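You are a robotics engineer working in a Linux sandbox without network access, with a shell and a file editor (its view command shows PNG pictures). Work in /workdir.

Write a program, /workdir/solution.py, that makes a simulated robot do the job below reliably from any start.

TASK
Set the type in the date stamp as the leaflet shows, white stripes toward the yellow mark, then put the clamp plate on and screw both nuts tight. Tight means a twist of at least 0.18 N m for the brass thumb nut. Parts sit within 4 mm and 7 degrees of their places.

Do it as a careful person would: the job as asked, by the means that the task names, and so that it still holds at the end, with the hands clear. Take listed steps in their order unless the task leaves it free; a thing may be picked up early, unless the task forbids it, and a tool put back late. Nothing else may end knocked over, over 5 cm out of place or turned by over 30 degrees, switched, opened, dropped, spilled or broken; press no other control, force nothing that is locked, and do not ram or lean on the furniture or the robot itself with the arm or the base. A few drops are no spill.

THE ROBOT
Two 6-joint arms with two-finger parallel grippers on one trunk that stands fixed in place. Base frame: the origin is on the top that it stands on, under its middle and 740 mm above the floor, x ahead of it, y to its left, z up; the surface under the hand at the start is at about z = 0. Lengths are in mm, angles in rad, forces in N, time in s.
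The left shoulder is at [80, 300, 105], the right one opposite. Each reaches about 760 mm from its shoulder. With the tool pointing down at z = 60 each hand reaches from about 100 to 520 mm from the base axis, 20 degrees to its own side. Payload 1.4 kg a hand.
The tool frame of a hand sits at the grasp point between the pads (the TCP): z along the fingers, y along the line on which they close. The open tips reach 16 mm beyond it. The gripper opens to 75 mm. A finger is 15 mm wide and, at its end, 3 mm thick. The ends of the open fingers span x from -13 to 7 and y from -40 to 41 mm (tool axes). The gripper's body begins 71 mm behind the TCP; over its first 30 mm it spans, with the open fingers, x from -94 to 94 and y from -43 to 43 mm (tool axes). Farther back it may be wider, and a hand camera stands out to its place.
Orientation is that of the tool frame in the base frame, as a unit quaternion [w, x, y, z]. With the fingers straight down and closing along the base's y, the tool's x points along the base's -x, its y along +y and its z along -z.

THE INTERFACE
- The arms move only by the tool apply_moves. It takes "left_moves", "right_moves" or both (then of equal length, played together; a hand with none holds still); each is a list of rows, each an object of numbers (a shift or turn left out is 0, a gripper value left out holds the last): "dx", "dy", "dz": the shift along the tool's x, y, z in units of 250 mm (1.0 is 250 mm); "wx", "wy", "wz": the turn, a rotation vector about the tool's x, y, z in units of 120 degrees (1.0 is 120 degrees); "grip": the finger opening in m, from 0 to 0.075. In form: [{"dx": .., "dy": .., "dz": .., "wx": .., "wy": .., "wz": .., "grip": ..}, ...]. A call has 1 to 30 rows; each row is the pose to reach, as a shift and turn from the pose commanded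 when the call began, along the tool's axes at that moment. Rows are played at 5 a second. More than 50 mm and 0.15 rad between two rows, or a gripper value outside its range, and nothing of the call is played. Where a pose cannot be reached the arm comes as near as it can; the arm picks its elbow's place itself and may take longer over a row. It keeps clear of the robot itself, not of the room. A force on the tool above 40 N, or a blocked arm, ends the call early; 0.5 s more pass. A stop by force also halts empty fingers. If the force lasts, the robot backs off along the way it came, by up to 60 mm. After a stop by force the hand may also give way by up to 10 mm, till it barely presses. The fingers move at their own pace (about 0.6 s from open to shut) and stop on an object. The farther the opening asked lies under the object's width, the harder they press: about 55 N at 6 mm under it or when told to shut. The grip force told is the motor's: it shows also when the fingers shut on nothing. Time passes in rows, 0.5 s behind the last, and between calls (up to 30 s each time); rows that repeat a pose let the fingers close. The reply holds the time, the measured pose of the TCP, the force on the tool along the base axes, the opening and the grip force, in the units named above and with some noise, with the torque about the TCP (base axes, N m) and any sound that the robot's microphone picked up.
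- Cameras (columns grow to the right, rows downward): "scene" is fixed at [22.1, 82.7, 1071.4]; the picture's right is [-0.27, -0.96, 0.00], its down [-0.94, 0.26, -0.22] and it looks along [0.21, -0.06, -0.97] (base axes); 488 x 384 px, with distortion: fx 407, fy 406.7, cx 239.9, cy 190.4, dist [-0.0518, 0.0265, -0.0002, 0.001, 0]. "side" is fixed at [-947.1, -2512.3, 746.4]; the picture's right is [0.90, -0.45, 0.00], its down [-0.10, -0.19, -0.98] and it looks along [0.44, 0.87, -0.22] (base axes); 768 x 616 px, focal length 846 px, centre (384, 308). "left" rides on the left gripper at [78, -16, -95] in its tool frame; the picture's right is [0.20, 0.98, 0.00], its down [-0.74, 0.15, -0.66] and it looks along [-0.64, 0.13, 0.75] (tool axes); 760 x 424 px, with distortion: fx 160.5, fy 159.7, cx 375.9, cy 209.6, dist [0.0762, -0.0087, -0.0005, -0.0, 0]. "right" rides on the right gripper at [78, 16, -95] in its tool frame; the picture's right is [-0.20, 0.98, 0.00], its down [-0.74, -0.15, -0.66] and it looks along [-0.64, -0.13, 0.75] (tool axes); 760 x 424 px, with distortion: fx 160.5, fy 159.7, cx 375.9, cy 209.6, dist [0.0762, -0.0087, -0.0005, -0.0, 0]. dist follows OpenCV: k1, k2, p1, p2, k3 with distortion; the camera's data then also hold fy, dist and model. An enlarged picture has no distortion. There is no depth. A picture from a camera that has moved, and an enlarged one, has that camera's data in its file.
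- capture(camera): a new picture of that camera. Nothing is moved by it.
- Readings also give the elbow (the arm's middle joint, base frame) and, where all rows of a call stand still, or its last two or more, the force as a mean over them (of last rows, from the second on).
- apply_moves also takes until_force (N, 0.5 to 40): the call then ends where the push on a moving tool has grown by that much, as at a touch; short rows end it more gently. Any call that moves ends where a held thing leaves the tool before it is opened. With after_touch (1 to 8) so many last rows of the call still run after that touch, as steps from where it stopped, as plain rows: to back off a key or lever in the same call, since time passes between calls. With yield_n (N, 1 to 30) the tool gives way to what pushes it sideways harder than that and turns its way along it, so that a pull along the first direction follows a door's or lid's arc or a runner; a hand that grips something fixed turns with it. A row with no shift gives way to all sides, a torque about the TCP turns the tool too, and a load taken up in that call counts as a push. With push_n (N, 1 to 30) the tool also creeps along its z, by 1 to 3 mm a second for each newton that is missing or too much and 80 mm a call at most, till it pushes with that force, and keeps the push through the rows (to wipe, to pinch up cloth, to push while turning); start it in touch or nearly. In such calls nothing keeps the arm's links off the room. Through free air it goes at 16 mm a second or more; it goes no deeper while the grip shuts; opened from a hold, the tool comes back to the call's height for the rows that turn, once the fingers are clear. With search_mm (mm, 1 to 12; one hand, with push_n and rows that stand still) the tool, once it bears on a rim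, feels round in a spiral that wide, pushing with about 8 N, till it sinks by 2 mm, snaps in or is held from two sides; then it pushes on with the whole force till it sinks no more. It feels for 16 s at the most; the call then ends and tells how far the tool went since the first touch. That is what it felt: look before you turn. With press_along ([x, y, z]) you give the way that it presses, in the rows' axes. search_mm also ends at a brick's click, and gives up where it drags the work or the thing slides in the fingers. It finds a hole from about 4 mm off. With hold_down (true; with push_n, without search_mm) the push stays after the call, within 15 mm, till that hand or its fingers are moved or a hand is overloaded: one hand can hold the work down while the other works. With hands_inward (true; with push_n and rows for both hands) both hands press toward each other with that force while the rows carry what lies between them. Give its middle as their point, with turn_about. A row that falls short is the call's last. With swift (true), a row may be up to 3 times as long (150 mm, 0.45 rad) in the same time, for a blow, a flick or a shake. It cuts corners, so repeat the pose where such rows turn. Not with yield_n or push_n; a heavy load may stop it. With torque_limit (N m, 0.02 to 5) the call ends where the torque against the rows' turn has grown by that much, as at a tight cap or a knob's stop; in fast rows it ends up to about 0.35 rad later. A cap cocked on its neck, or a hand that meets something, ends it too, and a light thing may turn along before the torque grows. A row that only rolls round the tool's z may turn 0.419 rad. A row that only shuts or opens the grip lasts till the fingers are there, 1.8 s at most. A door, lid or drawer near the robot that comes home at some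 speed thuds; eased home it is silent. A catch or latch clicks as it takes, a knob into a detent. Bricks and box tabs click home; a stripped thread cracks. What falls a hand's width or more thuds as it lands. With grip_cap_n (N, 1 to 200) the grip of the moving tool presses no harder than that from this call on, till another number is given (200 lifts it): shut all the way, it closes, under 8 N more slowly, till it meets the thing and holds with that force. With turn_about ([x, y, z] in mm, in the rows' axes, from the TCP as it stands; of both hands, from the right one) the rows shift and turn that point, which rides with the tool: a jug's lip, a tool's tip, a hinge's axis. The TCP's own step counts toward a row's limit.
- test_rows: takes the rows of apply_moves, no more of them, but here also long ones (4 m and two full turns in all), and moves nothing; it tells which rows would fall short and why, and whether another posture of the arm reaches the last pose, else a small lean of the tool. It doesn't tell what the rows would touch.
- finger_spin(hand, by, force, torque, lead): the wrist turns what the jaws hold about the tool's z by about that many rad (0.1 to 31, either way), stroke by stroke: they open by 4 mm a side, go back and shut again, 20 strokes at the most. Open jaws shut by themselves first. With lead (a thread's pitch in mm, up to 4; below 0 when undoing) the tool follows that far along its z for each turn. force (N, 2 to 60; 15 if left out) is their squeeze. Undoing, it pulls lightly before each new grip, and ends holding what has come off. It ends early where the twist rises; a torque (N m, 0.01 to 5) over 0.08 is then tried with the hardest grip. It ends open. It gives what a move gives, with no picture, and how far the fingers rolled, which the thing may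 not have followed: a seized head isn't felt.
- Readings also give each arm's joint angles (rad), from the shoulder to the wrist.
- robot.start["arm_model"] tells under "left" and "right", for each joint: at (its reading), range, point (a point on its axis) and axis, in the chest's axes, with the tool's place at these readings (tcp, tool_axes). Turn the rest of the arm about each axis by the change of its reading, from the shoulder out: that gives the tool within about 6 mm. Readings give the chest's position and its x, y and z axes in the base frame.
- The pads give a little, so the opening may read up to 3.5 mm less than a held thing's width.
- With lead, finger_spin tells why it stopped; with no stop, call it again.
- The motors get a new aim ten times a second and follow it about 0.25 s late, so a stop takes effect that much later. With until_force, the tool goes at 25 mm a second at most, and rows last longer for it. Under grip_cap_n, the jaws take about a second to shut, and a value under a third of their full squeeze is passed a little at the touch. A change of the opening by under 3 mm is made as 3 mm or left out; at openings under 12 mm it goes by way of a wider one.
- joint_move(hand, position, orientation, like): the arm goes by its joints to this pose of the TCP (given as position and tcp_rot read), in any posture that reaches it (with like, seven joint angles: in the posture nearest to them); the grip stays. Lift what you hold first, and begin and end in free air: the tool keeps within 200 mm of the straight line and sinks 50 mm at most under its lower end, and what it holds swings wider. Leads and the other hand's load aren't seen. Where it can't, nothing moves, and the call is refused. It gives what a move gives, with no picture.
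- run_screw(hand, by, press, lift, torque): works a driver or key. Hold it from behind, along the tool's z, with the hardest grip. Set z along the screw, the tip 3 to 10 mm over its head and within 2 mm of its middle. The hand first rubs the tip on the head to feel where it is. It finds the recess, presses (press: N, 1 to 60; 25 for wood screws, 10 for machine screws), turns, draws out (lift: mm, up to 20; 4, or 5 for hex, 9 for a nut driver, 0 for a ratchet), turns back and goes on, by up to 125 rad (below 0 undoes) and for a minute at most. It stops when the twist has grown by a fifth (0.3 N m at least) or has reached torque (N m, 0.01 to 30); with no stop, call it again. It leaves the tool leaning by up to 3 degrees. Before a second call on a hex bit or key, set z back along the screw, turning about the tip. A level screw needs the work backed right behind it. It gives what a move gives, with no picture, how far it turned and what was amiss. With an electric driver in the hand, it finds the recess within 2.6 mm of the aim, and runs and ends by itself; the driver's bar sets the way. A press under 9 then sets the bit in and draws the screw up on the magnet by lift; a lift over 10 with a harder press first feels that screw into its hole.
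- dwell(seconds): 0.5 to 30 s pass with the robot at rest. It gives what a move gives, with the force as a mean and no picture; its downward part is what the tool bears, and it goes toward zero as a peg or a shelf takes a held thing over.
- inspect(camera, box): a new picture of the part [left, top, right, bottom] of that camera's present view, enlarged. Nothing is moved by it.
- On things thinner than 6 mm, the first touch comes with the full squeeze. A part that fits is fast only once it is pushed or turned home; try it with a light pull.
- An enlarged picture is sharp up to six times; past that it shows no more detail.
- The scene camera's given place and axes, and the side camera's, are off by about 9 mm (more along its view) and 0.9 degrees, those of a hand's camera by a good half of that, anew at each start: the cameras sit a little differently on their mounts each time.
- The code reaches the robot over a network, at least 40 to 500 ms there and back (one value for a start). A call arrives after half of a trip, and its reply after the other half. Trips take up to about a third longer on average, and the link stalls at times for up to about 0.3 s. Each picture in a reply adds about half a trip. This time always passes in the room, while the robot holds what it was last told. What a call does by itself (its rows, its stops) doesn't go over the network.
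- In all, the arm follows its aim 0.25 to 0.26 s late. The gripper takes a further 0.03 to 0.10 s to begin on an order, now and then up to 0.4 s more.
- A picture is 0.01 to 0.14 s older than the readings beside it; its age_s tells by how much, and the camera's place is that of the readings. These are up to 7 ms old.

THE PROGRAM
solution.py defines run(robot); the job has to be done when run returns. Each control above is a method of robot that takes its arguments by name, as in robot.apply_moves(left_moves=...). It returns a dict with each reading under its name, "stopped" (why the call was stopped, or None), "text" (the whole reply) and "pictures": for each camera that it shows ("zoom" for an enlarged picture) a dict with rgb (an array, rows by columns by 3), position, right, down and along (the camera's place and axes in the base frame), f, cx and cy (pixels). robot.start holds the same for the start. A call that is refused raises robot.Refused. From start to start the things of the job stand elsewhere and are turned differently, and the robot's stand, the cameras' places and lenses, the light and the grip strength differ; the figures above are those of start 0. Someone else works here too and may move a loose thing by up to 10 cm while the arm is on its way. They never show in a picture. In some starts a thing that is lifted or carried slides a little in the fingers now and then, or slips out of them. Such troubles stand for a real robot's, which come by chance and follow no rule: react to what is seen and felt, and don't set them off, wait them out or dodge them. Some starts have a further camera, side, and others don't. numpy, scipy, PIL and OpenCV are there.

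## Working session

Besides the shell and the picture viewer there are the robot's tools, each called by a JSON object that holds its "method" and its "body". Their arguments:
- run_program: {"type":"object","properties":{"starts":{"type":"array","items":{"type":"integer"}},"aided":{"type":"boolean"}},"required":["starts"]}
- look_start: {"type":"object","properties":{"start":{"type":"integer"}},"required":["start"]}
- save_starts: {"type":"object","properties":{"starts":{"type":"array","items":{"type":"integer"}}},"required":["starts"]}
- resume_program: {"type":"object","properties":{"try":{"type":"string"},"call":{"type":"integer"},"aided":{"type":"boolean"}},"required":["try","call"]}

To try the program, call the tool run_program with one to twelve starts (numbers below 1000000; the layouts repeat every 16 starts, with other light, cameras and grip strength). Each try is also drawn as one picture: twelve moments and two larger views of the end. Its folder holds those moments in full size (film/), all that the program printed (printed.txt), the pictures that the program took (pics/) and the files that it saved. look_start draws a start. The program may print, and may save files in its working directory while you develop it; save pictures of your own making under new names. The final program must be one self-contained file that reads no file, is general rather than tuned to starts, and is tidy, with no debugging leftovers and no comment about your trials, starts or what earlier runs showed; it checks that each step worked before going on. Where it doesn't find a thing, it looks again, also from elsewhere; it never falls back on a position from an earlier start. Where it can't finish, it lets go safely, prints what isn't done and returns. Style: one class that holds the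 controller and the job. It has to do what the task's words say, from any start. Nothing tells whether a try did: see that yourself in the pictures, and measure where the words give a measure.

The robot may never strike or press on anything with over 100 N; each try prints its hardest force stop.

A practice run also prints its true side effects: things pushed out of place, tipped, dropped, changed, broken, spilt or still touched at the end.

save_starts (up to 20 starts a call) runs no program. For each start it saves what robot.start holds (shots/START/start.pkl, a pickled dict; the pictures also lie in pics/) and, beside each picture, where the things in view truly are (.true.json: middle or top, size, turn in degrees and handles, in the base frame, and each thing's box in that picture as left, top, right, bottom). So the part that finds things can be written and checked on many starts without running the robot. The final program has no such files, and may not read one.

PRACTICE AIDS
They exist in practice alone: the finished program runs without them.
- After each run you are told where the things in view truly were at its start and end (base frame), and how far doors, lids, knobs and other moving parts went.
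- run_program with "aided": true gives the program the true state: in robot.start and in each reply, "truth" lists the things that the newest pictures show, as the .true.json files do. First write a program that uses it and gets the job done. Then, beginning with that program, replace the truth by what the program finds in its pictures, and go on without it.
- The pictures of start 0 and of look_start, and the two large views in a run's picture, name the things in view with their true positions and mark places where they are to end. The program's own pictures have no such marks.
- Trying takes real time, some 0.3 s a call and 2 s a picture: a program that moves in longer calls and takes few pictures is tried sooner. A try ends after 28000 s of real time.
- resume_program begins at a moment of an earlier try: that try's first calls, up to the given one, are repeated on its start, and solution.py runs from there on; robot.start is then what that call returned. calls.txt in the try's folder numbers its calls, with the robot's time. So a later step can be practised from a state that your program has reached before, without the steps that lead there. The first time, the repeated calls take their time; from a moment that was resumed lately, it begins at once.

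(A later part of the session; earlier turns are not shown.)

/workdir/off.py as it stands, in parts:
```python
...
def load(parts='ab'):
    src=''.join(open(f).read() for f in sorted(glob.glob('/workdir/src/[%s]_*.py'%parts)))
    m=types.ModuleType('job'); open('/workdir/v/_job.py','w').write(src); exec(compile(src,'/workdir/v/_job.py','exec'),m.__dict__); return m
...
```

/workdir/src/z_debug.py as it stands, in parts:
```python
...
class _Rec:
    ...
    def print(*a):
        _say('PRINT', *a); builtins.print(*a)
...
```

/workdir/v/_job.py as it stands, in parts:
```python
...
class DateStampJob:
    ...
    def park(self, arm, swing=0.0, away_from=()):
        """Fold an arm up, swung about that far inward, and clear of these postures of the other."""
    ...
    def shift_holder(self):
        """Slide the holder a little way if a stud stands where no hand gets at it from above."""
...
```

```bash
cd /workdir && sed -n 321,620p src/d_job.py
```

```text
            self.look(arm.name, part)

    def insert_block(self, arm, seat):
        """Bring a block down beside its neighbour, move it up to it, and lower it into the slot."""
        outward = 7 * np.sign(seat[0, 3] - self.blocks[0].places[0][0, 3])
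        depth = HOLDER_TOP - SLOT_FLOOR
        self.hover(arm, seat, [(outward, 0, 44), (outward, 0, 38)])
        self.glide(arm, self.over(arm, seat, x=outward, z=26), pace=8)
        if self.miss(arm.held, seat)[2] < 30:
            self.glide(arm, self.over(arm, seat, z=depth + 3), pace=4)
            self.look_at_holder(arm)
            self.settle(arm, self.over(arm, seat, z=depth + 3))
            self.lower(arm, seat, (depth - 5.5, -1), [(0, 5, 0), (4, 0, 0), (0, 7, 0.04)])
            if self.miss(arm.held, seat)[2] < depth - 4:    # a finger may rest on the neighbour
                return self.leave_on_holder(arm, seat, arm.width + 10)
        raise RuntimeError(f"the {arm.held.name} doesn't go into its slot")

    def fit_plate(self, arm, seat):
        """The plate hides the holder, so it comes in from the side that leaves the camera a view."""
        aside = arm.side * np.sign((seat @ inv(arm.held.local))[1, 1])
        aside = self.hover(arm, seat, [(0, y * aside, 44) for y in (40, -50, 60, -65, 25, -35)])[1]
        self.glide(arm, self.over(arm, seat, y=aside / 5, z=33), pace=8)
        self.look(arm.name, self.holder)
        self.glide(arm, self.over(arm, seat, z=29), pace=3)
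        self.settle(arm, self.over(arm, seat, z=29), 0.5)
        sweeps = [(0, 3, 0), (3, 0, 0), (0, 0, 0.025), (0, 6, 0), (6, 0, 0)]
        if not self.lower(arm, seat, (18, 11, -1), sweeps):
            raise RuntimeError("the clamp plate doesn't go down over the type and the studs")
        self.plate.shape = plate_shape(seated=True)
        self.leave_on_holder(arm, seat, 72)

    def stud_costs(self, shift):
        """With the holder shifted: what it costs to get at both studs, and to hold it with each grasp."""
        holder, nut = self.holder, self.nuts[0]
        start = holder.local
        holder.local = pose(shift) @ start
        seats = holder.local @ np.array(nut.places)
        studs = [self.grasp_costs(arm, nut, seats, nut.shape.grasps, True)[0] for arm in self.arms]
        holds = [self.grasp_costs(arm, holder, holder.local[None], holder.shape.grasps)[0][0] for arm in self.arms]
        foot = carry(holder.local, holder.shape.point * (1, 1, 0.25))
        room = self.room(foot, np.zeros(len(foot)), [holder, self.plate, *self.blocks])
        holder.local = start
        return np.min(studs, (0, 2)).sum(), np.array(holds) + 0.1 * max(15 - room, 0) * any(shift)

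    def shift_holder(self):
        """Slide the holder a little way if a stud stands where no hand gets at it from above."""
        holder = self.holder
        holder.shoves += 1
        shifts = np.vstack([np.zeros(3), ring(22, 0, 12), ring(34, 0, 12)])
        studs, holds = map(np.array, zip(*map(self.stud_costs, shifts)))
        costs = (studs + norm(shifts, axis=1) / 200)[:, None, None] + holds + holds[0]
        best, side, choice = np.unravel_index(costs.argmin(), costs.shape)
        if not costs.min() < studs[0] - 0.5:
            return
        arm, tool = self.arms[side], holder.shape.grasps[choice].tool
        self.make_way(arm, [self.reach(arm, pose(shifts[best]) @ holder.local @ tool)])
        self.travel(arm, self.reach(arm, holder.local @ tool @ pose(-42 * Z)), 75)
        self.look_at_holder(arm)
        self.settle(arm, holder.local @ tool @ pose(-36 * Z), 1)
        self.glide(arm, holder.local @ tool, pace=5)
        self.grip(arm, 0)
        start, gripped, way = holder.local, self.where(arm), unit(shifts[best])
        self.loosen(holder, (2, 2, 0, 0, 0, 0.03))
        for lead in np.arange(4, norm(shifts[best]) + 40, 4):    # the hand takes some of the weight
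            self.follow(arm, [self.reach(arm, pose(lead * way + min(lead, 7) * Z) @ gripped)], free=False)
            holder.local = pose((self.where(arm) - gripped)[:3, 3] * (1, 1, 0)) @ start
            if ((holder.local - start)[:3, 3] - shifts[best]) @ way > -2:
                break
        self.follow(arm, [self.posture(arm)], free=False)
        self.grip(arm, 75)
        self.rise(arm, 42)
        self.look_at_holder(arm)

    def widest_stroke(self, arms, place, grasps):
        """An arm, and its tool's poses on a nut at this place, that turn it far clockwise in one go."""
        best = Record(merit=0)
        spare = [self.holder, self.plate, *self.nuts]
        for arm, grasp in itertools.product(arms, grasps):
            tools = inv(spins(52)) @ grasp
            postures = arm_joints(arm.base, np.array([SAME, pose(36 * Z)])[:, None] @ place @ tools)
            free = self.leeway(arm, postures) > 0.07
            if free.any():
                free[free] = self.clearance(arm, postures[free], 38, spare, loaded=False, alone=True) > 1
            lengths = [np.argmin(np.roll(free[0], -first)) for first in range(52)] * free[1]
            first = np.argmax(lengths)
            merit = lengths[first] * grasp[2, 2] ** 8
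            if merit > best.merit:
                best = Record(merit=merit, arm=arm, tools=np.roll(tools, -first, 0)[:lengths[first]])
        if best.merit == 0 or len(best.tools) < 5:
            raise RuntimeError("there is no room to turn a nut")
        self.make_way(best.arm, arm_joints(best.arm.base, place @ best.tools[::5]))
        return best.arm, best.tools

    def turn_nut(self, arm, nut, tools, press):
        """One stroke, with a light push, in small steps once the nut bears; tells whether it is tight."""
        place = self.where(nut) if nut.parent is self.holder else self.where(arm) @ inv(tools[0])
        sinking = np.array([pose(-(press + THREAD_PITCH * k / 52) * Z) for k in range(len(tools))])
        postures = self.subdivide(arm, self.reach(arm, sinking @ place @ tools), 50, 0.045)
        done = 0
        for _ in postures:
            careful = nut.small_steps > 0
            last = min(done + (1 if careful else 42), len(postures) - 1)
            if last == done:
                break
            if self.follow(arm, postures[last:done:-3][::-1], free=False, torque_limit=1 if careful else 0.25):
                gain = arm.twist - np.median(nut.idle_twists)
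                if gain > NUT_TWIST:
                    return True
                done, nut.small_steps = last, 8 if gain > 0.15 else nut.small_steps - 1
                if nut.small_steps < 0:
                    nut.idle_twists.append(arm.twist)
            elif careful:
                raise RuntimeError(f"the {arm.name} arm was stopped while turning {nut.name}")
            else:
                done, nut.small_steps = norm(postures - self.posture(arm), axis=1).argmin(), 8
        return False

    def start_nut(self, arm, seat):
        """Set a nut on its stud and give it a first turn; a light pull shows that the thread took."""
        nut = arm.held
        place = self.where(self.holder) @ pose(THREAD_LENGTH * Z) @ seat
        tools = self.widest_stroke([arm], place, [inv(nut.local)])[1]
        seat = seat @ tools[0] @ nut.local
        stud = Record(name="stud", parent=self.holder, local=pose(seat[:3, 3] * (1, 1, 0)), state=None,
                      known=True, shape=stud_shape())
        back = -(seat @ inv(nut.local))[:3, 2]
        offset = self.hover(arm, seat, [44 * back])
        self.loosen(self.holder, (1, 1, 0, 0, 0, 0))
        if not self.look(arm.name, stud):
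            raise RuntimeError("the stud isn't where it should be")
        self.glide(arm, self.over(arm, seat, *0.8 * offset), pace=6)
        self.look(arm.name, stud)
        self.glide(arm, self.over(arm, seat, z=13), pace=4)
        self.settle(arm, self.over(arm, seat, z=13), 0.5)
        sunk = self.lower(arm, seat, [THREAD_LENGTH - 1], [(0, 3, 0), (3, 0, 0)])
        nut.idle_twists, nut.small_steps, nut.unseen = [0.1], 0, 0
        try:
            self.turn_nut(arm, nut, tools[:27], 1.5)
        except RuntimeError as trouble:
            if not sunk:
                raise
            print(f"The first turn ended early: {trouble}.")
        low = self.where(arm)
        self.rise(arm, 6)
        if self.where(arm)[2, 3] > low[2, 3] + 3.5:
            raise RuntimeError(f"{nut.name} didn't take the thread")
        self.glide(arm, low, pace=3, free=False)
        self.leave_on_holder(arm, pose((THREAD_LENGTH - 0.5) * Z) @ seat, 38)

    def look_at_nut(self, arm, nut):
        self.loosen(self.holder, (0.7, 0.7, 0, 0, 0, 0.007))
        self.loosen(nut, (0, 0, 0.4, 0, 0, 0))
        nut.unseen = 0 if self.look(arm.name, nut) else nut.unseen + 1
        if nut.unseen > 2:
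            self.lose(nut)
        if nut.unseen:
            raise RuntimeError(f"{nut.name} isn't seen on its stud")

    def tighten(self, nut):
        """Turn a nut down stroke by stroke until it bears on the plate with the twist asked."""
        arm, tools = self.widest_stroke(self.arms, self.where(nut),
                                        [pose(Z) @ grasp.tool for grasp in nut.shape.grasps])
        self.travel(arm, self.reach(arm, pose(36 * Z) @ self.where(nut) @ tools[0]), 38)
        self.look_at_holder(arm)
        self.look_at_nut(arm, nut)
        self.glide(arm, self.where(nut) @ tools[0], pace=6)
        for _ in range(8 * 52 // (len(tools) - 1)):
            self.grip(arm, 0)
            if not 22 < arm.gap < 28:
                raise RuntimeError(f"{nut.name} wasn't gripped as planned")
            tight = self.turn_nut(arm, nut, tools, 0.5)
            self.grip(arm, 38)
            self.regain(arm)
            done = np.argmin([norm(between(self.where(arm), self.where(nut) @ tool)[3:]) for tool in tools])
            nut.local = pose(-THREAD_PITCH * done / 52 * Z) @ nut.local
            if tight:
                break
            self.follow(arm, self.reach(arm, self.where(nut) @ tools[done::-1]))
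            self.look_at_nut(arm, nut)
        self.rise(arm, 36)
        self.look_at_holder(arm)
        self.look_at_nut(arm, nut)
        if not tight or nut.local[2, 3] > HOLDER_TOP + PLATE_THICKNESS + 2.5:
            raise RuntimeError(f"{nut.name} doesn't come down tight on the plate")
        self.tight.append(nut)

    def done(self, part):
        if part in self.nuts:
            return part in self.tight
        if not part.known or part.parent is not self.holder:
            return False
        misses = [self.miss(part, part.places[0] @ twin) for twin in part.shape.twins]
        return any(norm(miss[:3]) < 3.3 and norm(miss[3:]) < 0.1 for miss in misses)

    def recover(self, arm):
        """After a mishap: get clear, and find out whether the hand still holds its part."""
        if arm.held is not None and abs(arm.gap - arm.width) > 4:
            self.lose(arm.held)
            arm.held = None
        if arm.held is None and 3 < arm.gap < 66 and self.where(arm)[2, 3] < 85:
            self.grip(arm, arm.gap + 6)
        if self.where(arm)[2, 3] < 85:
            self.rise(arm, 90 - self.where(arm)[2, 3])
        self.regain(arm)

    def install(self, part):
        """Bring a part to its seat on the holder, whatever it takes."""
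        troubles = 0
        for _ in range(20):
            try:
                if troubles:
                    for arm in self.arms:
                        self.recover(arm)
                if self.done(part):
                    return
                if part in self.nuts and part.parent is self.holder:
                    self.tighten(part)
                    continue
                self.locate(part)
                if part in self.nuts and not self.holder.shoves:
                    self.shift_holder()
                move, arm = self.plan(part), part.parent
                if arm in self.arms and (move is None or arm.doubts > 1):
                    self.lay_aside(arm)
                elif move is None:
                    self.shove(part)
                elif arm not in self.arms:
                    self.pick(part, move)
                elif not move.seated:
                    self.set_down(arm, move.place)
                else:
                    part.failures.append((arm.name, self.over(arm, move.place)))
                    (self.insert_block if part in self.blocks else
                     self.fit_plate if part is self.plate else self.start_nut)(arm, move.place)
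            except RuntimeError as trouble:
                print(f"Trouble: {trouble}.")
                troubles += 1
                if troubles > 8:
                    break
        raise RuntimeError(f"the {part.name} isn't in its place")

    def set_type(self):
        """Set all blocks, and see that each still stands in its place before the plate covers them."""
        for _ in range(3):
            for block in self.blocks:
                self.install(block)
            verdicts = dict.fromkeys(range(len(self.blocks)))
            for _ in range(3):
                unseen = [k for k, verdict in verdicts.items() if not verdict]
                if unseen:
                    stand = self.viewpoint(self.arms, [self.blocks[k] for k in unseen], np.ones(len(unseen)))
                    self.travel(stand.arm, stand.posture)
                    if self.follow_holder(stand.arm.name, 0.3):
                        view = self.close_up(stand.arm.name, self.holder)
                        verdicts.update({k: verdict for k in unseen
                                         if (verdict := self.fills(self.blocks[k], view)) is not None})
            for k, verdict in verdicts.items():
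                if verdict is not None and not verdict:
                    self.lose(self.blocks[k])
            if all(self.done(block) for block in self.blocks):
                return
        raise RuntimeError("the type doesn't stay in its place")

    def withdraw(self, arm):
        """Put down what the hand still holds, and fold the arm away."""
        for _ in range(4):
            try:
                self.recover(arm)
                if arm.held is not None:
                    self.lay_aside(arm)
                return self.park(arm)
            except RuntimeError as trouble:
                print(f"Trouble: {trouble}.")
        print(f"The {arm.name} arm isn't folded away.")

    def run(self):
        try:
            self.survey()
            self.set_type()
            for part in (self.plate, *self.nuts):
                self.install(part)
        except (RuntimeError, LookupError) as trouble:
            print(f"Giving up: {trouble}.")
        for arm in self.arms:
            self.withdraw(arm)
        left = [part.name for part in self.parts[1:] if not self.done(part)]
        print("Not done: " + ", ".join(left) + "." if left else "The type is set and both nuts are tight.")


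def run(robot):
    DateStampJob(robot).run()
```

```bash
cd /workdir && cat build.py && cat src/z_debug.py && cat hooks/h23.py && cat tr.sh && ls runs/040_start121 | head -40 && python3 build.py debug runs/040_start121/ck_324.pkl hooks/h23.py
```

```text
import sys,glob
# python3 build.py [final | debug [resume.pkl] [hook.py]]
src=''.join(open(f).read() for f in sorted(glob.glob('/workdir/src/[a-y]_*.py')))
if sys.argv[1:2]!=['final']:
    res=[a for a in sys.argv[1:] if a.endswith('.pkl')]; hook=[a for a in sys.argv[1:] if a.endswith('.py')]
    src+=open('/workdir/src/z_debug.py').read()+'\n\n_RESUME = %r\n'%['/workdir/'+r for r in res]
    src+=open(hook[0]).read() if hook else 'def _HOOK(job): job.run()\n'
compile(src,'solution.py','exec'); open('/workdir/solution.py','w').write(src); print(len(src.split('\n')),'lines')


# ======================= DEBUG TAIL (not part of the final program) =======================
import pickle as _pk, time as _time, os as _os, traceback as _tb
np.set_printoptions(precision=2, suppress=True, linewidth=200)
_TR = []


class _Rec:
    def __init__(s, robot):
        s._r, s.start, s.Refused, s.log, s.t = robot, robot.start, robot.Refused, [], 0

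    def __getattr__(s, name):
        def f(**kw):
            try:
                r = getattr(s._r, name)(**kw)
            except s._r.Refused as e:
                s.log.append((name, kw, {'refused': str(e)})); _say('REFUSED', name, e); raise
            s.log.append((name, kw, {k: (v if k != 'pictures' else {n: {a: b for a, b in p.items() if a != 'rgb'} for n, p in v.items()}) for k, v in r.items()}))
            s.t = r.get('t', s.t)
            extra = [l for l in r['text'].split('\n') if not l.startswith(('left_', 'right_', 'chest', 't:', 'left joints', 'right joints', 'stops so far')) and 'of its own' not in l]
            if extra or r['stopped']: _say('  REPLY', name, extra)
            return r
        return f


def _say(*a):
    r = _STATE.get('rec')
    line = ('%4d p%-3d %6.1f ' % (len(r.log), sum(e[0] == 'inspect' for e in r.log), r.t) if r else '') + ' '.join(str(x) for x in a)
    with open('trace.txt', 'a') as f: f.write(line + '\n')


_STATE = {}


def _p6(M):
    return np.r_[M[:3, 3], np.degrees(Rotation.from_matrix(M[:3, :3]).as_rotvec())].round(1)


def _instrument():
    C = DateStampJob
    def wrap(name, after=None, before=None):
        orig = getattr(C, name)
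        def f(self, *a, **k):
            if before: before(self, *a, **k)
            r = orig(self, *a, **k)
            if after: after(self, r, *a, **k)
            return r
        setattr(C, name, f)
    def after_fit(self, fit, part, view, expected, spread):
        n = sum(e[0] == 'inspect' for e in self.robot.log)
        if fit is None:
            _say('    fit', part.name, view.name, None); return
        d = between(expected, fit.seen)
        _say('    fit', part.name, view.name, 'sup %.2f share %.2f surp %.1f' % (fit.support, fit.share, fit.surprise), np.r_[d[:3], np.degrees(d[3:])].round(1))
        _STATE.setdefault('fits', []).append((n, part.name, fit.outline.pixel.astype(np.float32), self.convincing(fit)))
    wrap('fit', after_fit)
    wrap('identify', lambda s, r, v, b, c: _say('   identify', c, b.spot.round(), r and r.name, r and _p6(s.where(r)), r and r.facing))
    wrap('look', lambda s, r, n, p: _say('   look', n, p.name, r, _p6(p.local), 'facing', getattr(p, 'facing', 0)))
    wrap('plan', lambda s, r, p: _say(' plan', p.name, r and ({'seated': r.seated, 'place': _p6(r.place)} if hasattr(r, 'place') else (r.arm.name, _p6(r.tool), r.width))))
    wrap('follow', lambda s, r, arm, ps, *a, **k: _say('    follow', arm.name, _p6(s.where(arm))[:3], 'err', (s.where(arm) - arm_frames(arm.base, ps[-1])[-1])[:3, 3].round(1), 'mrad', (1e3 * (s.posture(arm) - ps[-1])).round(), arm.rising, 'gap', arm.gap, 'F', s.robot.log[-1][2].get(arm.name + '_contact_force'), 'M', arm.twist))
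    wrap('settle', lambda s, r, arm, t, *a, **k: _say('    settle', arm.name, between(s.where(arm), t)[:3].round(1), np.degrees(between(s.where(arm), t)[3:]).round(1), 'lag', (1e3 * (arm.reading - arm.command)).round()))
    wrap('turn_nut', lambda s, r, arm, nut, t, p: _say('   TURN', r, len(t), 'twist', arm.twist, nut.idle_twists[-3:], 'z', nut.local[2, 3].round(1)))
    wrap('register', lambda s, r, n: _say('   register', n, [np.degrees(a.offset).round(1) for a in s.arms if a.name == n], (s.cameras[n].local - s.cameras[n].parent.mount)[:3, 3].round(1)))
    wrap('fills', lambda s, r, b, v: _say('   fills', b.name, r))
    wrap('follow_holder', lambda s, r, n, sh: _say('   holder', n, r, _p6(s.holder.local)))
    wrap('grip', lambda s, r, arm, g: _say('    grip', arm.name, g, arm.gap))
    wrap('miss', lambda s, r, p, seat: norm(r[3:]) < 0.2 and _say('   miss', p.name, np.r_[r[:3], np.degrees(r[3:])].round(2)))
    wrap('check_hold', lambda s, r, arm: _say('   hold', _p6(inv(arm.held.local))))
    wrap('find_leaflet', lambda s, r, v: _say(' leaflet', r, _p6(s.where(s.cameras['scene']) @ s.leaflet.seen)))
    for name in [n for n in ('search', 'visit', 'pick', 'set_down', 'insert_block', 'recover', 'park', 'discover', 'fit_plate', 'start_nut', 'tighten', 'shove', 'set_type', 'lay_aside', 'roam', 'shift_holder') if hasattr(C, n)]:
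        wrap(name, before=lambda s, *a, _n=name, **k: _say(' >', _n, *[getattr(x, 'name', x) for x in a if isinstance(x, (str, float, int)) or hasattr(x, 'name')]))
    def checkpoint(self, part):
        n = len(self.robot.log) + _STATE.get('base', 0)
        _say('INSTALL', part.name, 'call', n, 'offsets', [np.degrees(a.offset).round(1) for a in self.arms])
        _pk.dump({k: v for k, v in vars(self).items() if k != 'robot'}, open('ck_%d.pkl' % n, 'wb'))
    wrap('install', before=checkpoint)


def _ck(job):
    _pk.dump({k: v for k, v in vars(job).items() if k != 'robot'}, open('ck_%d.pkl' % (len(job.robot.log) + _STATE.get('base', 0)), 'wb'))


def run(robot):
    global print
    import builtins
    def print(*a):
        _say('PRINT', *a); builtins.print(*a)
    rec = _STATE['rec'] = _Rec(robot)
    _instrument()
    t0 = _time.time()
    try:
        if _RESUME:
            ck = min(_RESUME, key=lambda f: sum(norm(np.subtract(a.angles, robot.start[a.name + '_joint angles'])) for a in _pk.load(open(f, 'rb'))['arms']))
            job = DateStampJob.__new__(DateStampJob); vars(job).update(_pk.load(open(ck, 'rb'))); job.robot = rec
            _STATE['base'] = int(ck.split('_')[-1].split('.')[0]); _STATE['ck'] = ck; _say('RESUMED', ck)
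            for p in job.parts:
                vars(p).setdefault('shoves', 0)
                p.shape = (block_shape(p.shape.colour, BLOCK_LENGTHS[p.name.split()[1]]) if 'block' in p.name else nut_shape() if 'nut' in p.name else plate_shape(p.parent is job.holder) if 'plate' in p.name else holder_shape())
            fresh = _Rec(robot); fresh.start = _pk.load(open('/workdir/shots/0/start.pkl', 'rb'))
            for p, q in zip(job.parts, DateStampJob(fresh).parts): p.places = q.places
            DateStampJob.survey = lambda s: None
        else:
            job = DateStampJob(rec)
        _HOOK(job)
    except Exception:
        _say(_tb.format_exc()); print(_tb.format_exc()[-600:])
    finally:
        _say('END', [(p.name, p.known, getattr(p.parent, 'name', None), _p6(job.where(p))) for p in job.parts])
        _pk.dump((rec.log, _STATE.get('fits')), open('log.pkl', 'wb'))
        builtins.print('sim %.0f s, wall %.0f s, %d calls' % (rec.t, _time.time() - t0, len(rec.log)))
def _HOOK(job):
    DateStampJob.set_type = lambda s: None
    job.run()
#!/bin/bash
# tr.sh run [from [to]] : compact trace
awk -v a=${2:-0} -v b=${3:-99999} '$1+0>=a && $1+0<=b' runs/$1/trace.txt | grep -v "\[.stops so far[^]]*N.\]$\|^  File\|^    \S\|^ *[~^]\| END " | sed -E -e 's/follow (.)[a-z]* /\1 /' -e 's/mrad.*gap/gap/' -e 's/ +/ /g' -e 's/ block//' | cut -c1-${W:-170}
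calls.txt
ck_117.pkl
ck_158.pkl
ck_180.pkl
ck_202.pkl
ck_230.pkl
ck_272.pkl
ck_299.pkl
ck_324.pkl
ck_444.pkl
ck_51.pkl
ck_76.pkl
film
film.png
log.pkl
pics
printed.txt
solution.py
trace.txt
2128 lines
```

{"method": "resume_program", "body": {"try": "040_start121", "call": 324}}

```text
start 121: the program ran to its end; ended at 916 s after 279 calls; force stops 0; side effects: none; picture: runs/041_start121/film.png
truly, at the start (base frame, mm): type holder middle [239.0, 195.0, 24.0], turned 171.0 degrees; red word block middle [407.0, 290.0, 17.0], turned 118.0 degrees; red day block middle [516.0, 106.0, 17.0], turned -95.0 degrees; red month block middle [579.0, 315.0, 17.0], turned 27.0 degrees; red year block middle [307.0, -41.0, 17.0], turned -63.0 degrees; blue word block middle [145.0, -122.0, 17.0], turned -23.0 degrees; blue day block middle [445.0, 327.0, 17.0], turned 71.0 degrees; blue month block middle [272.0, -83.0, 17.0], turned 94.0 degrees; blue year block middle [660.0, 355.0, 17.0], turned -71.0 degrees; clamp plate middle [412.0, 111.0, 4.0], turned -127.0 degrees; brass thumb nut middle [522.0, 226.0, 7.0], turned 13.0 degrees; brass thumb nut middle [152.0, 52.0, 7.0], turned 21.0 degrees; date stamp leaflet middle [551.0, -56.0, 133.0], turned -135.0 degrees
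truly, at the end (base frame, mm): type holder middle [246.0, 175.0, 24.0], turned 170.0 degrees; red word block middle [202.0, 167.0, 37.0], turned 169.0 degrees; red day block middle [235.0, 161.0, 37.0], turned 170.0 degrees; red month block middle [258.0, 158.0, 37.0], turned 170.0 degrees; red year block middle [289.0, 152.0, 37.0], turned 170.0 degrees; blue word block middle [207.0, 196.0, 37.0], turned 169.0 degrees; blue day block middle [241.0, 191.0, 37.0], turned 170.0 degrees; blue month block middle [264.0, 187.0, 37.0], turned 170.0 degrees; blue year block middle [295.0, 181.0, 37.0], turned 170.0 degrees; clamp plate middle [247.0, 174.0, 34.0], turned -10.0 degrees; brass thumb nut middle [144.0, 192.0, 45.0], turned -59.0 degrees; brass thumb nut middle [349.0, 157.0, 45.0], turned -35.0 degrees; date stamp leaflet middle [551.0, -56.0, 133.0], turned -135.0 degrees
Trouble: the left arm stopped short.
The type is set and both nuts are tight.
sim 916 s, wall 906 s, 279 calls
```

```bash
cd /workdir && W=170 ./tr.sh 041_start121 | grep -n -A32 "> shift_holder" | cut -c1-190; grep -n "PRINT\|REPLY" runs/041_start121/trace.txt | cut -c1-250 | head
```

```text
5: 0 p0 0.0 > shift_holder
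6- 1 p0 372.4 l [226. 197.4 67.8] err [ 0.2 -0.7 1.1] gap 74.5 F [0.5, 1.4, 1.0] M -0.07
7- 2 p1 372.4 fit clamp plate left sup 1.00 share 0.85 surp 0.5 [-0.2 0.4 -0.1 0.1 -0.2 0. ]
8- 2 p1 372.4 holder left True [228.7 198. 0.7 0.2 -0.4 173.3]
9- 6 p1 376.5 settle left [2.2 0.3 2.2] [-0.3 0.9 0.1] lag [ -0. 7. -10. 6. -5. -5.]
10- 7 p1 378.8 l [225.2 198.6 24.6] err [-0.6 0.4 -0. ] gap 74.5 F [-1.1, -0.8, 2.2] M -0.01
11- 8 p1 380.4 grip left 0 62.1
12- 9 p1 381.4 l [224.4 198.2 25. ] err [-2.6 2.7 -3.3] gap 62.1 F [-5.4, 5.5, -5.3] M 0.07
13- 10 p1 382.3 l [224.3 197.6 25.9] err [-4.6 5.5 -5.4] gap 61.8 F [-1.9, 3.9, -11.8] M -0.07
14- 11 p1 383.2 l [224.9 196.8 25.8] err [-6.1 8.2 -5.5] gap 61.8 F [-4.1, 6.9, -6.8] M 0.03
15- 12 p1 384.1 l [225.8 196.2 26. ] err [-7.2 11. -5.3] gap 61.8 F [-3.9, 6.2, -6.3] M 0.04
16- 13 p1 385.1 l [225.8 195.6 26.4] err [-9.1 13.9 -4.9] gap 61.8 F [-4.6, 7.5, -5.9] M 0.1
17- 14 p1 386.0 l [226. 195.2 26.9] err [-10.9 16.9 -4.5] gap 61.8 F [-5.3, 8.5, -5.0] M 0.07
18- 15 p1 386.9 l [226.5 194. 27.4] err [-12.4 19.2 -4. ] gap 61.8 F [-4.4, 8.7, -6.2] M 0.0
19- 16 p1 387.9 l [227.1 192.3 27.4] err [-13.8 21. -3.9] gap 61.8 F [-5.0, 8.0, -5.3] M 0.09
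20- 17 p1 388.8 l [227.8 190.8 27.8] err [-15.2 23. -3.5] gap 61.8 F [-4.4, 8.2, -4.8] M 0.06
21- 18 p1 389.8 l [229.6 186.1 27.4] err [-15.3 21.7 -3.9] gap 61.8 F [-3.6, 7.0, -4.9] M -0.04
22- 19 p1 390.7 l [230.1 184.9 27.7] err [-16.8 24. -3.6] gap 61.8 F [-6.2, 8.8, -5.2] M -0.08
23- 20 p1 391.6 l [232.1 180.6 27.7] err [-16.8 23.2 -3.7] gap 61.8 F [-4.1, 8.8, -5.8] M -0.05
24- 21 p1 392.6 l [234. 177. 27.8] err [-16.9 23. -3.6] gap 61.8 F [-5.0, 6.9, -6.0] M -0.03
25- 22 p1 393.5 l [232.1 178.7 27.7] err [-2. 1.6 -0. ] gap 61.8 F [-2.6, 3.2, -2.5] M -0.01
26- 23 p1 394.4 grip left 75 74.8
27- 24 p1 396.0 l [236.4 175.1 73.1] err [ 1. -0.8 1.6] gap 74.8 F [-0.7, 1.0, -2.1] M -0.04
28- 25 p2 396.0 fit clamp plate left sup 0.85 share 0.83 surp 3.7 [ 2.5 -3.2 0.9 -0.1 -0.2 -1.2]
29- 25 p2 396.0 holder left True [237.3 178.3 0.7 0.2 -0.4 172.1]
30- 25 p2 396.0 plan nut 1 ('left', array([ -0. , -0. , 19. , 23.5, 178.5, -0. ]), 26)
31- 25 p2 396.0 > pick nut 1
32- 26 p2 398.9 l [145.9 51.9 61.1] err [-1.1 0.2 0.1] gap 41.8 F [0.2, -1.2, 2.1] M -0.01
33- 27 p3 398.9 fit nut 1 left sup 0.91 share 1.00 surp 0.2 [ 0.8 -0.4 1.6 0. -0.2 0. ]
34- 27 p3 398.9 fit nut 1 left sup 0.47 share 1.00 surp 1.3 [-2.7 -1.1 -5.2 -0.1 -0.1 -0. ]
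35- 27 p3 398.9 fit nut 1 left sup 0.42 share 1.00 surp 1.2 [-1. -0.1 -2.1 -0.7 0.1 0. ]
36- 27 p3 398.9 identify brass [146. 50. 12.] nut 1 [146.9 51.7 0. -0. 0. 0. ] 0
37- 27 p3 398.9 look left nut 1 True [146.9 51.7 0. -0. 0. 0. ] facing 0
181: 134 p22   637.8   REPLY apply_moves ['stopped in row 3 (left hand): the torque grew by the amount asked; the commanded pose is now the measured one']
352: 256 p44   878.1   REPLY apply_moves ["left hand out of reach, approached as far as the arm can: row 1 (row 1: the arm would meet the robot's body; short by 4.0 mm and 0.017 rad)"]
353: 257 p44   879.1 PRINT Trouble: the left arm stopped short.
366: 266 p46   901.1   REPLY apply_moves ['stopped in row 14 (left hand): the torque grew by the amount asked; the commanded pose is now the measured one']
398: 279 p48   915.8 PRINT The type is set and both nuts are tight.
```

View /workdir/runs/041_start121/film.png

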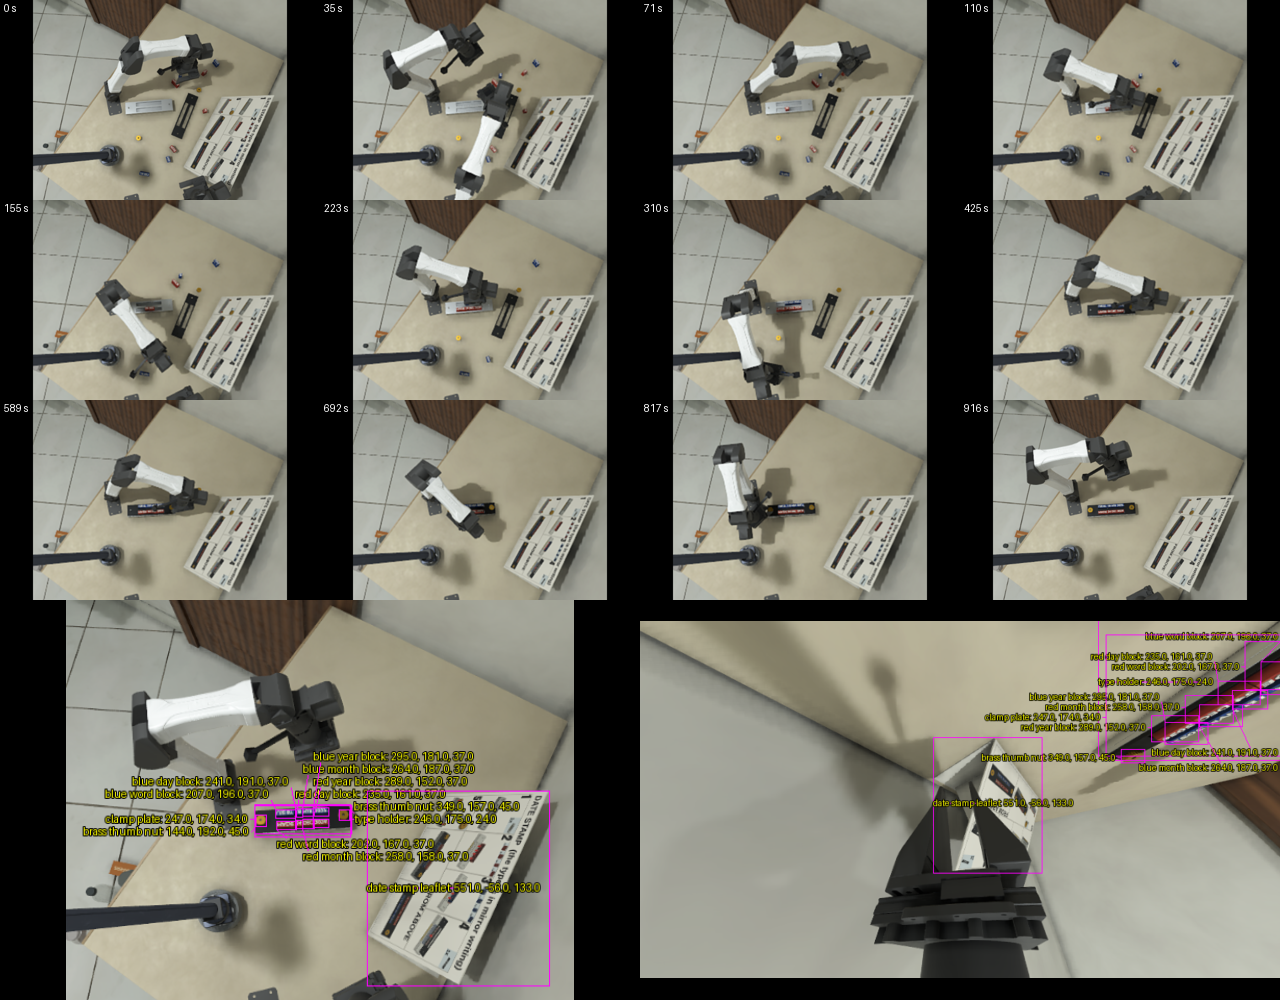

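```bash
cd /workdir && cat > hooks/h30.py <<'EOF'
def _HOOK(job):
    job.shift_holder()
    job.park(job.arms[0], -0.5)
EOF
python3 build.py debug runs/040_start121/ck_324.pkl hooks/h30.py; ls shots/0 shots/0/pics; python3 -c "
import json;d=json.load(open('shots/0/pics/000_scene.true.json'));print(json.dumps(d)[:1500])"
```

```text
2128 lines
shots/0:
pics
start.pkl

shots/0/pics:
000_left.json
000_left.png
000_left.true.json
000_right.json
000_right.png
000_right.true.json
000_scene.json
000_scene.png
000_scene.true.json
000_side.json
000_side.png
000_side.true.json
{"time_s": 0.0, "things": [{"name": "type holder", "centre": [228.0, -118.0, 24.0], "size": [244.0, 62.0, 47.0], "yaw": 6.0, "tilt": 0, "foot_top_z": [0.0, 47.0], "box": [269, 146, 328, 240]}, {"name": "red word block", "centre": [346.0, 195.0, 17.0], "size": [46.0, 18.0, 34.0], "yaw": -168.0, "tilt": 0, "foot_top_z": [0.0, 34.0], "box": [166, 171, 181, 191]}, {"name": "red day block", "centre": [154.0, -296.0, 17.0], "size": [19.0, 18.0, 34.0], "yaw": -116.0, "tilt": 0, "foot_top_z": [0.0, 34.0], "box": [365, 198, 376, 207]}, {"name": "red month block", "centre": [467.0, 222.0, 17.0], "size": [28.0, 18.0, 34.0], "yaw": -11.0, "tilt": 0, "foot_top_z": [0.0, 34.0], "box": [150, 136, 158, 150]}, {"name": "red year block", "centre": [442.0, -394.0, 17.0], "size": [36.0, 18.0, 34.0], "yaw": 132.0, "tilt": 0, "foot_top_z": [0.0, 34.0]}, {"name": "blue word block", "centre": [388.0, -358.0, 17.0], "size": [46.0, 18.0, 34.0], "yaw": 81.0, "tilt": 0, "foot_top_z": [0.0, 34.0], "box": [353, 112, 363, 123]}, {"name": "blue day block", "centre": [137.0, -32.0, 17.0], "size": [19.0, 18.0, 34.0], "yaw": 34.0, "tilt": 0, "foot_top_z": [0.0, 34.0], "box": [271, 229, 281, 240]}, {"name": "blue month block", "centre": [208.0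, -363.0, 17.0], "size": [28.0, 18.0, 34.0], "yaw": -119.0, "tilt": 0, "foot_top_z": [0.0, 34.0], "box": [380, 171, 392, 182]}, {"name": "blue year block", "centre": [339.0, 28.0, 17.0], "size": [36.0, 18.0, 34.0], "yaw": -135.0, "tilt": 0, "foot_top_z": [0.0, 34.0], "box"
```

{"method": "resume_program", "body": {"try": "040_start121", "call": 324}}

```text
start 121: the program ran to its end; ended at 399 s after 26 calls; force stops 0; side effects: none; picture: runs/042_start121/film.png
truly, at the start (base frame, mm): type holder middle [239.0, 195.0, 24.0], turned 171.0 degrees; red word block middle [407.0, 290.0, 17.0], turned 118.0 degrees; red day block middle [516.0, 106.0, 17.0], turned -95.0 degrees; red month block middle [579.0, 315.0, 17.0], turned 27.0 degrees; red year block middle [307.0, -41.0, 17.0], turned -63.0 degrees; blue word block middle [145.0, -122.0, 17.0], turned -23.0 degrees; blue day block middle [445.0, 327.0, 17.0], turned 71.0 degrees; blue month block middle [272.0, -83.0, 17.0], turned 94.0 degrees; blue year block middle [660.0, 355.0, 17.0], turned -71.0 degrees; clamp plate middle [412.0, 111.0, 4.0], turned -127.0 degrees; brass thumb nut middle [522.0, 226.0, 7.0], turned 13.0 degrees; brass thumb nut middle [152.0, 52.0, 7.0], turned 21.0 degrees; date stamp leaflet middle [551.0, -56.0, 133.0], turned -135.0 degrees
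truly, at the end (base frame, mm): type holder middle [245.0, 178.0, 24.0], turned 170.0 degrees; red word block middle [202.0, 170.0, 37.0], turned 170.0 degrees; red day block middle [234.0, 165.0, 37.0], turned 170.0 degrees; red month block middle [257.0, 160.0, 37.0], turned 170.0 degrees; red year block middle [289.0, 155.0, 37.0], turned 170.0 degrees; blue word block middle [208.0, 200.0, 37.0], turned 170.0 degrees; blue day block middle [240.0, 194.0, 37.0], turned 170.0 degrees; blue month block middle [263.0, 190.0, 37.0], turned 170.0 degrees; blue year block middle [295.0, 184.0, 37.0], turned 170.0 degrees; clamp plate middle [247.0, 177.0, 34.0], turned -10.0 degrees; brass thumb nut middle [522.0, 226.0, 7.0], turned 13.0 degrees; brass thumb nut middle [152.0, 52.0, 7.0], turned 21.0 degrees; date stamp leaflet middle [551.0, -56.0, 133.0], turned -135.0 degrees
sim 399 s, wall 51 s, 26 calls
```

View /workdir/runs/042_start121/film.png

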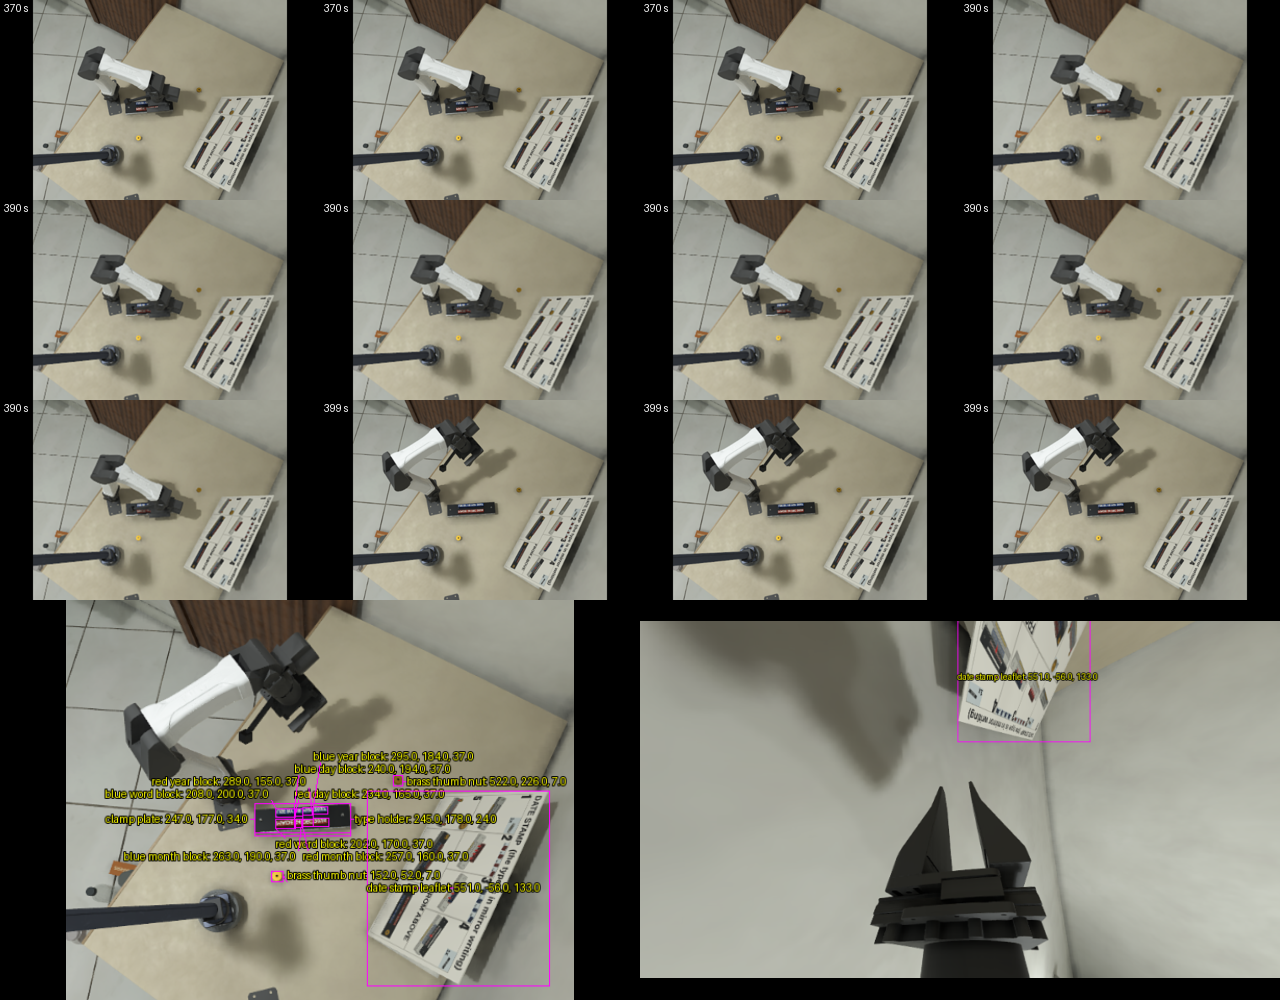

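View /workdir/start0/pics/000_scene.png

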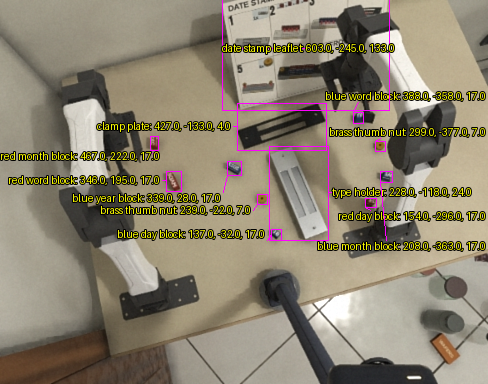

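```bash
cd /workdir && for r in 040_start121 041_start121 040_start120 038_start105 038_start104; do echo == $r; grep -a "INSTALL nut\|PRINT\|> tighten\|> start_nut\|TURN" runs/$r/trace.txt | awk '{ if ($4=="TURN") {n++; len=$6} else { if (n) print "   strokes", n, "len", len; n=0; print substr($0,1,110)} }' | grep -A100 "INSTALL nut 1"; done
```

```text
== 040_start121
 324 p125  369.9 INSTALL nut 1 call 324 offsets [array([ 3.1,  0.3,  0.3,  3.3, -2.9, -0.9]), array([ 2.4, -0.
 345 p130  394.5  > start_nut left
   strokes 1 len 27
 362 p136  417.3  > tighten nut 1
   strokes 9 len 36
 444 p148  620.3 INSTALL nut 2 call 444 offsets [array([ 3.1,  0.3,  0.3,  3.4, -2.9, -1. ]), array([ 2.4, -0.
 455 p151  635.9  > start_nut left
   strokes 1 len 8
 471 p157  655.7  > tighten nut 2
   strokes 64 len 6
 808 p224 1127.5 PRINT The type is set and both nuts are tight.
== 041_start121
   0 p0      0.0 INSTALL nut 1 call 324 offsets [array([ 3.1,  0.3,  0.3,  3.3, -2.9, -0.9]), array([ 2.4, -0.
  35 p5    407.3  > start_nut left
   strokes 1 len 27
  55 p11   432.4  > tighten nut 1
   strokes 10 len 35
 145 p24   646.8 INSTALL nut 2 call 469 offsets [array([ 3.1,  0.3,  0.3,  3.4, -2.9, -1. ]), array([ 2.4, -0.
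 155 p27   658.2  > start_nut left
   strokes 1 len 14
 174 p33   679.6  > tighten nut 2
   strokes 10 len 30
 257 p44   879.1 PRINT Trouble: the left arm stopped short.
 259 p44   881.5  > tighten nut 2
   strokes 1 len 26
 279 p48   915.8 PRINT The type is set and both nuts are tight.
== 040_start120
 471 p170  621.5 INSTALL nut 1 call 471 offsets [array([ 2.4, -0.2,  0.1,  0.1, -0.8,  1.3]), array([ 1.7,  0.
 494 p175  655.4  > start_nut left
   strokes 1 len 27
 513 p181  686.3  > tighten nut 1
   strokes 9 len 36
 595 p193  897.3 INSTALL nut 2 call 595 offsets [array([ 2.4, -0.2,  0.1,  0.1, -0.8,  1.4]), array([ 1.7,  0.
 606 p196  915.8  > start_nut left
   strokes 1 len 8
 623 p202  940.3  > tighten nut 2
   strokes 45 len 8
 856 p248 1334.5 PRINT Trouble: the left arm stopped short.
 859 p248 1338.2  > tighten nut 2
   strokes 1 len 8
 876 p252 1357.9 PRINT The type is set and both nuts are tight.
== 038_start105
 336 p131  368.6 INSTALL nut 1 call 336 offsets [array([ 3.5,  0.2,  0.4,  3.4, -2.9, -1. ]), array([ 2.4, -0.
 349 p134  384.8  > start_nut left
   strokes 1 len 27
 367 p140  411.4  > tighten nut 1
   strokes 9 len 36
 449 p152  609.7 INSTALL nut 2 call 449 offsets [array([ 3.5,  0.2,  0.4,  3.4, -2.9, -1. ]), array([ 2.5, -0.
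 453 p154  618.0 PRINT Trouble: a pose is out of the left arm's reach.
 458 p155  632.0 PRINT Trouble: the nut 2 has been moved.
 491 p162  678.5  > start_nut right
 519 p166  716.7 PRINT The first turn ended early: the right arm stopped short.
 525 p168  721.1  > tighten nut 2
 530 p170  728.9 PRINT Trouble: nut 2 isn't seen on its stud.
 530 p170  728.9  > tighten nut 2
 534 p172  734.6 PRINT Trouble: nut 2 isn't seen on its stud.
 534 p172  734.6  > tighten nut 2
 537 p174  736.1 PRINT Trouble: nut 2 isn't seen on its stud.
 537 p174  736.1  > tighten nut 2
 540 p176  737.7 PRINT Trouble: nut 2 isn't seen on its stud.
 540 p176  737.7  > tighten nut 2
 543 p178  739.2 PRINT Trouble: nut 2 isn't seen on its stud.
 543 p178  739.2  > tighten nut 2
 548 p180  746.6 PRINT Trouble: nut 2 isn't seen on its stud.
 548 p180  746.6  > tighten nut 2
 552 p182  754.5 PRINT Trouble: nut 2 isn't seen on its stud.
 552 p182  754.5 PRINT Giving up: the nut 2 isn't in its place.
 553 p182  757.1 PRINT Not done: nut 2.
== 038_start104
 406 p167  530.8 INSTALL nut 1 call 406 offsets [array([ 2.3, -0.2,  0.2,  0.2, -0.9,  1.4]), array([ 2.1,  0.
 416 p170  546.2  > start_nut left
   strokes 1 len 27
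 437 p176  579.2  > tighten nut 1
   strokes 9 len 35
 518 p188  782.1 INSTALL nut 2 call 518 offsets [array([ 2.4, -0.1,  0.1,  0.2, -0.9,  1.4]), array([ 2.1,  0.
 528 p191  797.9  > start_nut left
   strokes 1 len 7
 547 p197  824.0  > tighten nut 2
   strokes 45 len 8
 785 p245 1212.2 PRINT The type is set and both nuts are tight.
```

```bash
cd /workdir && ls -d runs/0[3-4]*_start* | awk -F'start' '{ if ($2%16==8 || $2%16==9) print $0 }' | while read d; do echo "$d: $(tail -n 3 $d/printed.txt | tr '\n' '|' | cut -c1-260)"; done
```

```text
runs/032_start72: The left arm isn't folded away: the nut 2 isn't in the fingers as it should be.|Not done: nut 2.|sim 730 s, wall 1118 s, 588 calls|
runs/032_start73: Giving up: the nut 2 isn't in its place.|Not done: nut 2.|sim 788 s, wall 1174 s, 530 calls|
runs/033_start88: Trouble: the blue year block wasn't gripped as planned.|The type is set and both nuts are tight.|sim 1078 s, wall 1597 s, 845 calls|
runs/038_start104: Trouble: the red day block isn't where it was.|The type is set and both nuts are tight.|sim 1212 s, wall 1710 s, 785 calls|
runs/038_start105: Giving up: the nut 2 isn't in its place.|Not done: nut 2.|sim 757 s, wall 1097 s, 553 calls|
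runs/040_start120: Trouble: the left arm stopped short.|The type is set and both nuts are tight.|sim 1358 s, wall 2011 s, 876 calls|
runs/040_start121: The type is set and both nuts are tight.|sim 1128 s, wall 1724 s, 808 calls|
runs/041_start121: Trouble: the left arm stopped short.|The type is set and both nuts are tight.|sim 916 s, wall 906 s, 279 calls|
runs/042_start121: sim 399 s, wall 51 s, 26 calls|
```

```bash
cd /workdir && ls runs/040_start119/*.pkl && cat runs/040_start119/printed.txt && python3 build.py debug runs/040_start119/ck_391.pkl hooks/h23.py
```

```text
runs/040_start119/ck_120.pkl
runs/040_start119/ck_164.pkl
runs/040_start119/ck_204.pkl
runs/040_start119/ck_231.pkl
runs/040_start119/ck_289.pkl
runs/040_start119/ck_334.pkl
runs/040_start119/ck_362.pkl
runs/040_start119/ck_391.pkl
runs/040_start119/ck_54.pkl
runs/040_start119/ck_80.pkl
runs/040_start119/log.pkl
Trouble: no way to handle the nut 1 was found.
Trouble: no way to handle the nut 1 was found.
Trouble: no way to handle the nut 1 was found.
Trouble: no way to handle the nut 1 was found.
Trouble: no way to handle the nut 1 was found.
Trouble: no way to handle the nut 1 was found.
Trouble: no way to handle the nut 1 was found.
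Trouble: no way to handle the nut 1 was found.
Trouble: no way to handle the nut 1 was found.
Giving up: the nut 1 isn't in its place.
Not done: nut 1, nut 2.
sim 494 s, wall 794 s, 442 calls
2128 lines
```

{"method": "resume_program", "body": {"try": "040_start119", "call": 391}}

```text
start 119: the program ran to its end; ended at 619 s after 100 calls; force stops 0; side effects: none; picture: runs/043_start119/film.png
truly, at the start (base frame, mm): type holder middle [383.0, -32.0, 24.0], turned -178.0 degrees; red word block middle [651.0, -168.0, 17.0], turned 151.0 degrees; red day block middle [194.0, -153.0, 17.0], turned -83.0 degrees; red month block middle [497.0, 130.0, 17.0], turned 163.0 degrees; red year block middle [91.0, 24.0, 17.0], turned 91.0 degrees; blue word block middle [304.0, -192.0, 17.0], turned -168.0 degrees; blue day block middle [317.0, 137.0, 17.0], turned 40.0 degrees; blue month block middle [-11.0, -107.0, 17.0], turned -124.0 degrees; blue year block middle [634.0, 89.0, 17.0], turned -45.0 degrees; clamp plate middle [414.0, -128.0, 4.0], turned -179.0 degrees; brass thumb nut middle [722.0, -10.0, 7.0], turned -40.0 degrees; brass thumb nut middle [206.0, -30.0, 7.0], turned 167.0 degrees; date stamp leaflet middle [383.0, -343.0, 133.0], turned -177.0 degrees
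truly, at the end (base frame, mm): type holder middle [383.0, -32.0, 24.0], turned -178.0 degrees; red word block middle [343.0, -48.0, 37.0], turned -178.0 degrees; red day block middle [375.0, -47.0, 37.0], turned -178.0 degrees; red month block middle [399.0, -46.0, 37.0], turned -178.0 degrees; red year block middle [431.0, -45.0, 37.0], turned -178.0 degrees; blue word block middle [341.0, -18.0, 37.0], turned -178.0 degrees; blue day block middle [375.0, -17.0, 37.0], turned -178.0 degrees; blue month block middle [398.0, -16.0, 37.0], turned -178.0 degrees; blue year block middle [430.0, -15.0, 37.0], turned -178.0 degrees; clamp plate middle [384.0, -32.0, 34.0], turned -178.0 degrees; brass thumb nut middle [720.0, -13.0, 7.0], turned -41.0 degrees; brass thumb nut middle [206.0, -30.0, 7.0], turned 167.0 degrees; date stamp leaflet middle [383.0, -343.0, 133.0], turned -177.0 degrees
Trouble: a pose is out of the right arm's reach.
Trouble: a pose is out of the right arm's reach.
Trouble: a pose is out of the right arm's reach.
Trouble: a pose is out of the right arm's reach.
Trouble: a pose is out of the right arm's reach.
Trouble: a pose is out of the right arm's reach.
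Trouble: a pose is out of the right arm's reach.
Trouble: a pose is out of the right arm's reach.
Trouble: a pose is out of the right arm's reach.
Giving up: the nut 1 isn't in its place.
Not done: nut 1, nut 2.
sim 619 s, wall 251 s, 100 calls
```

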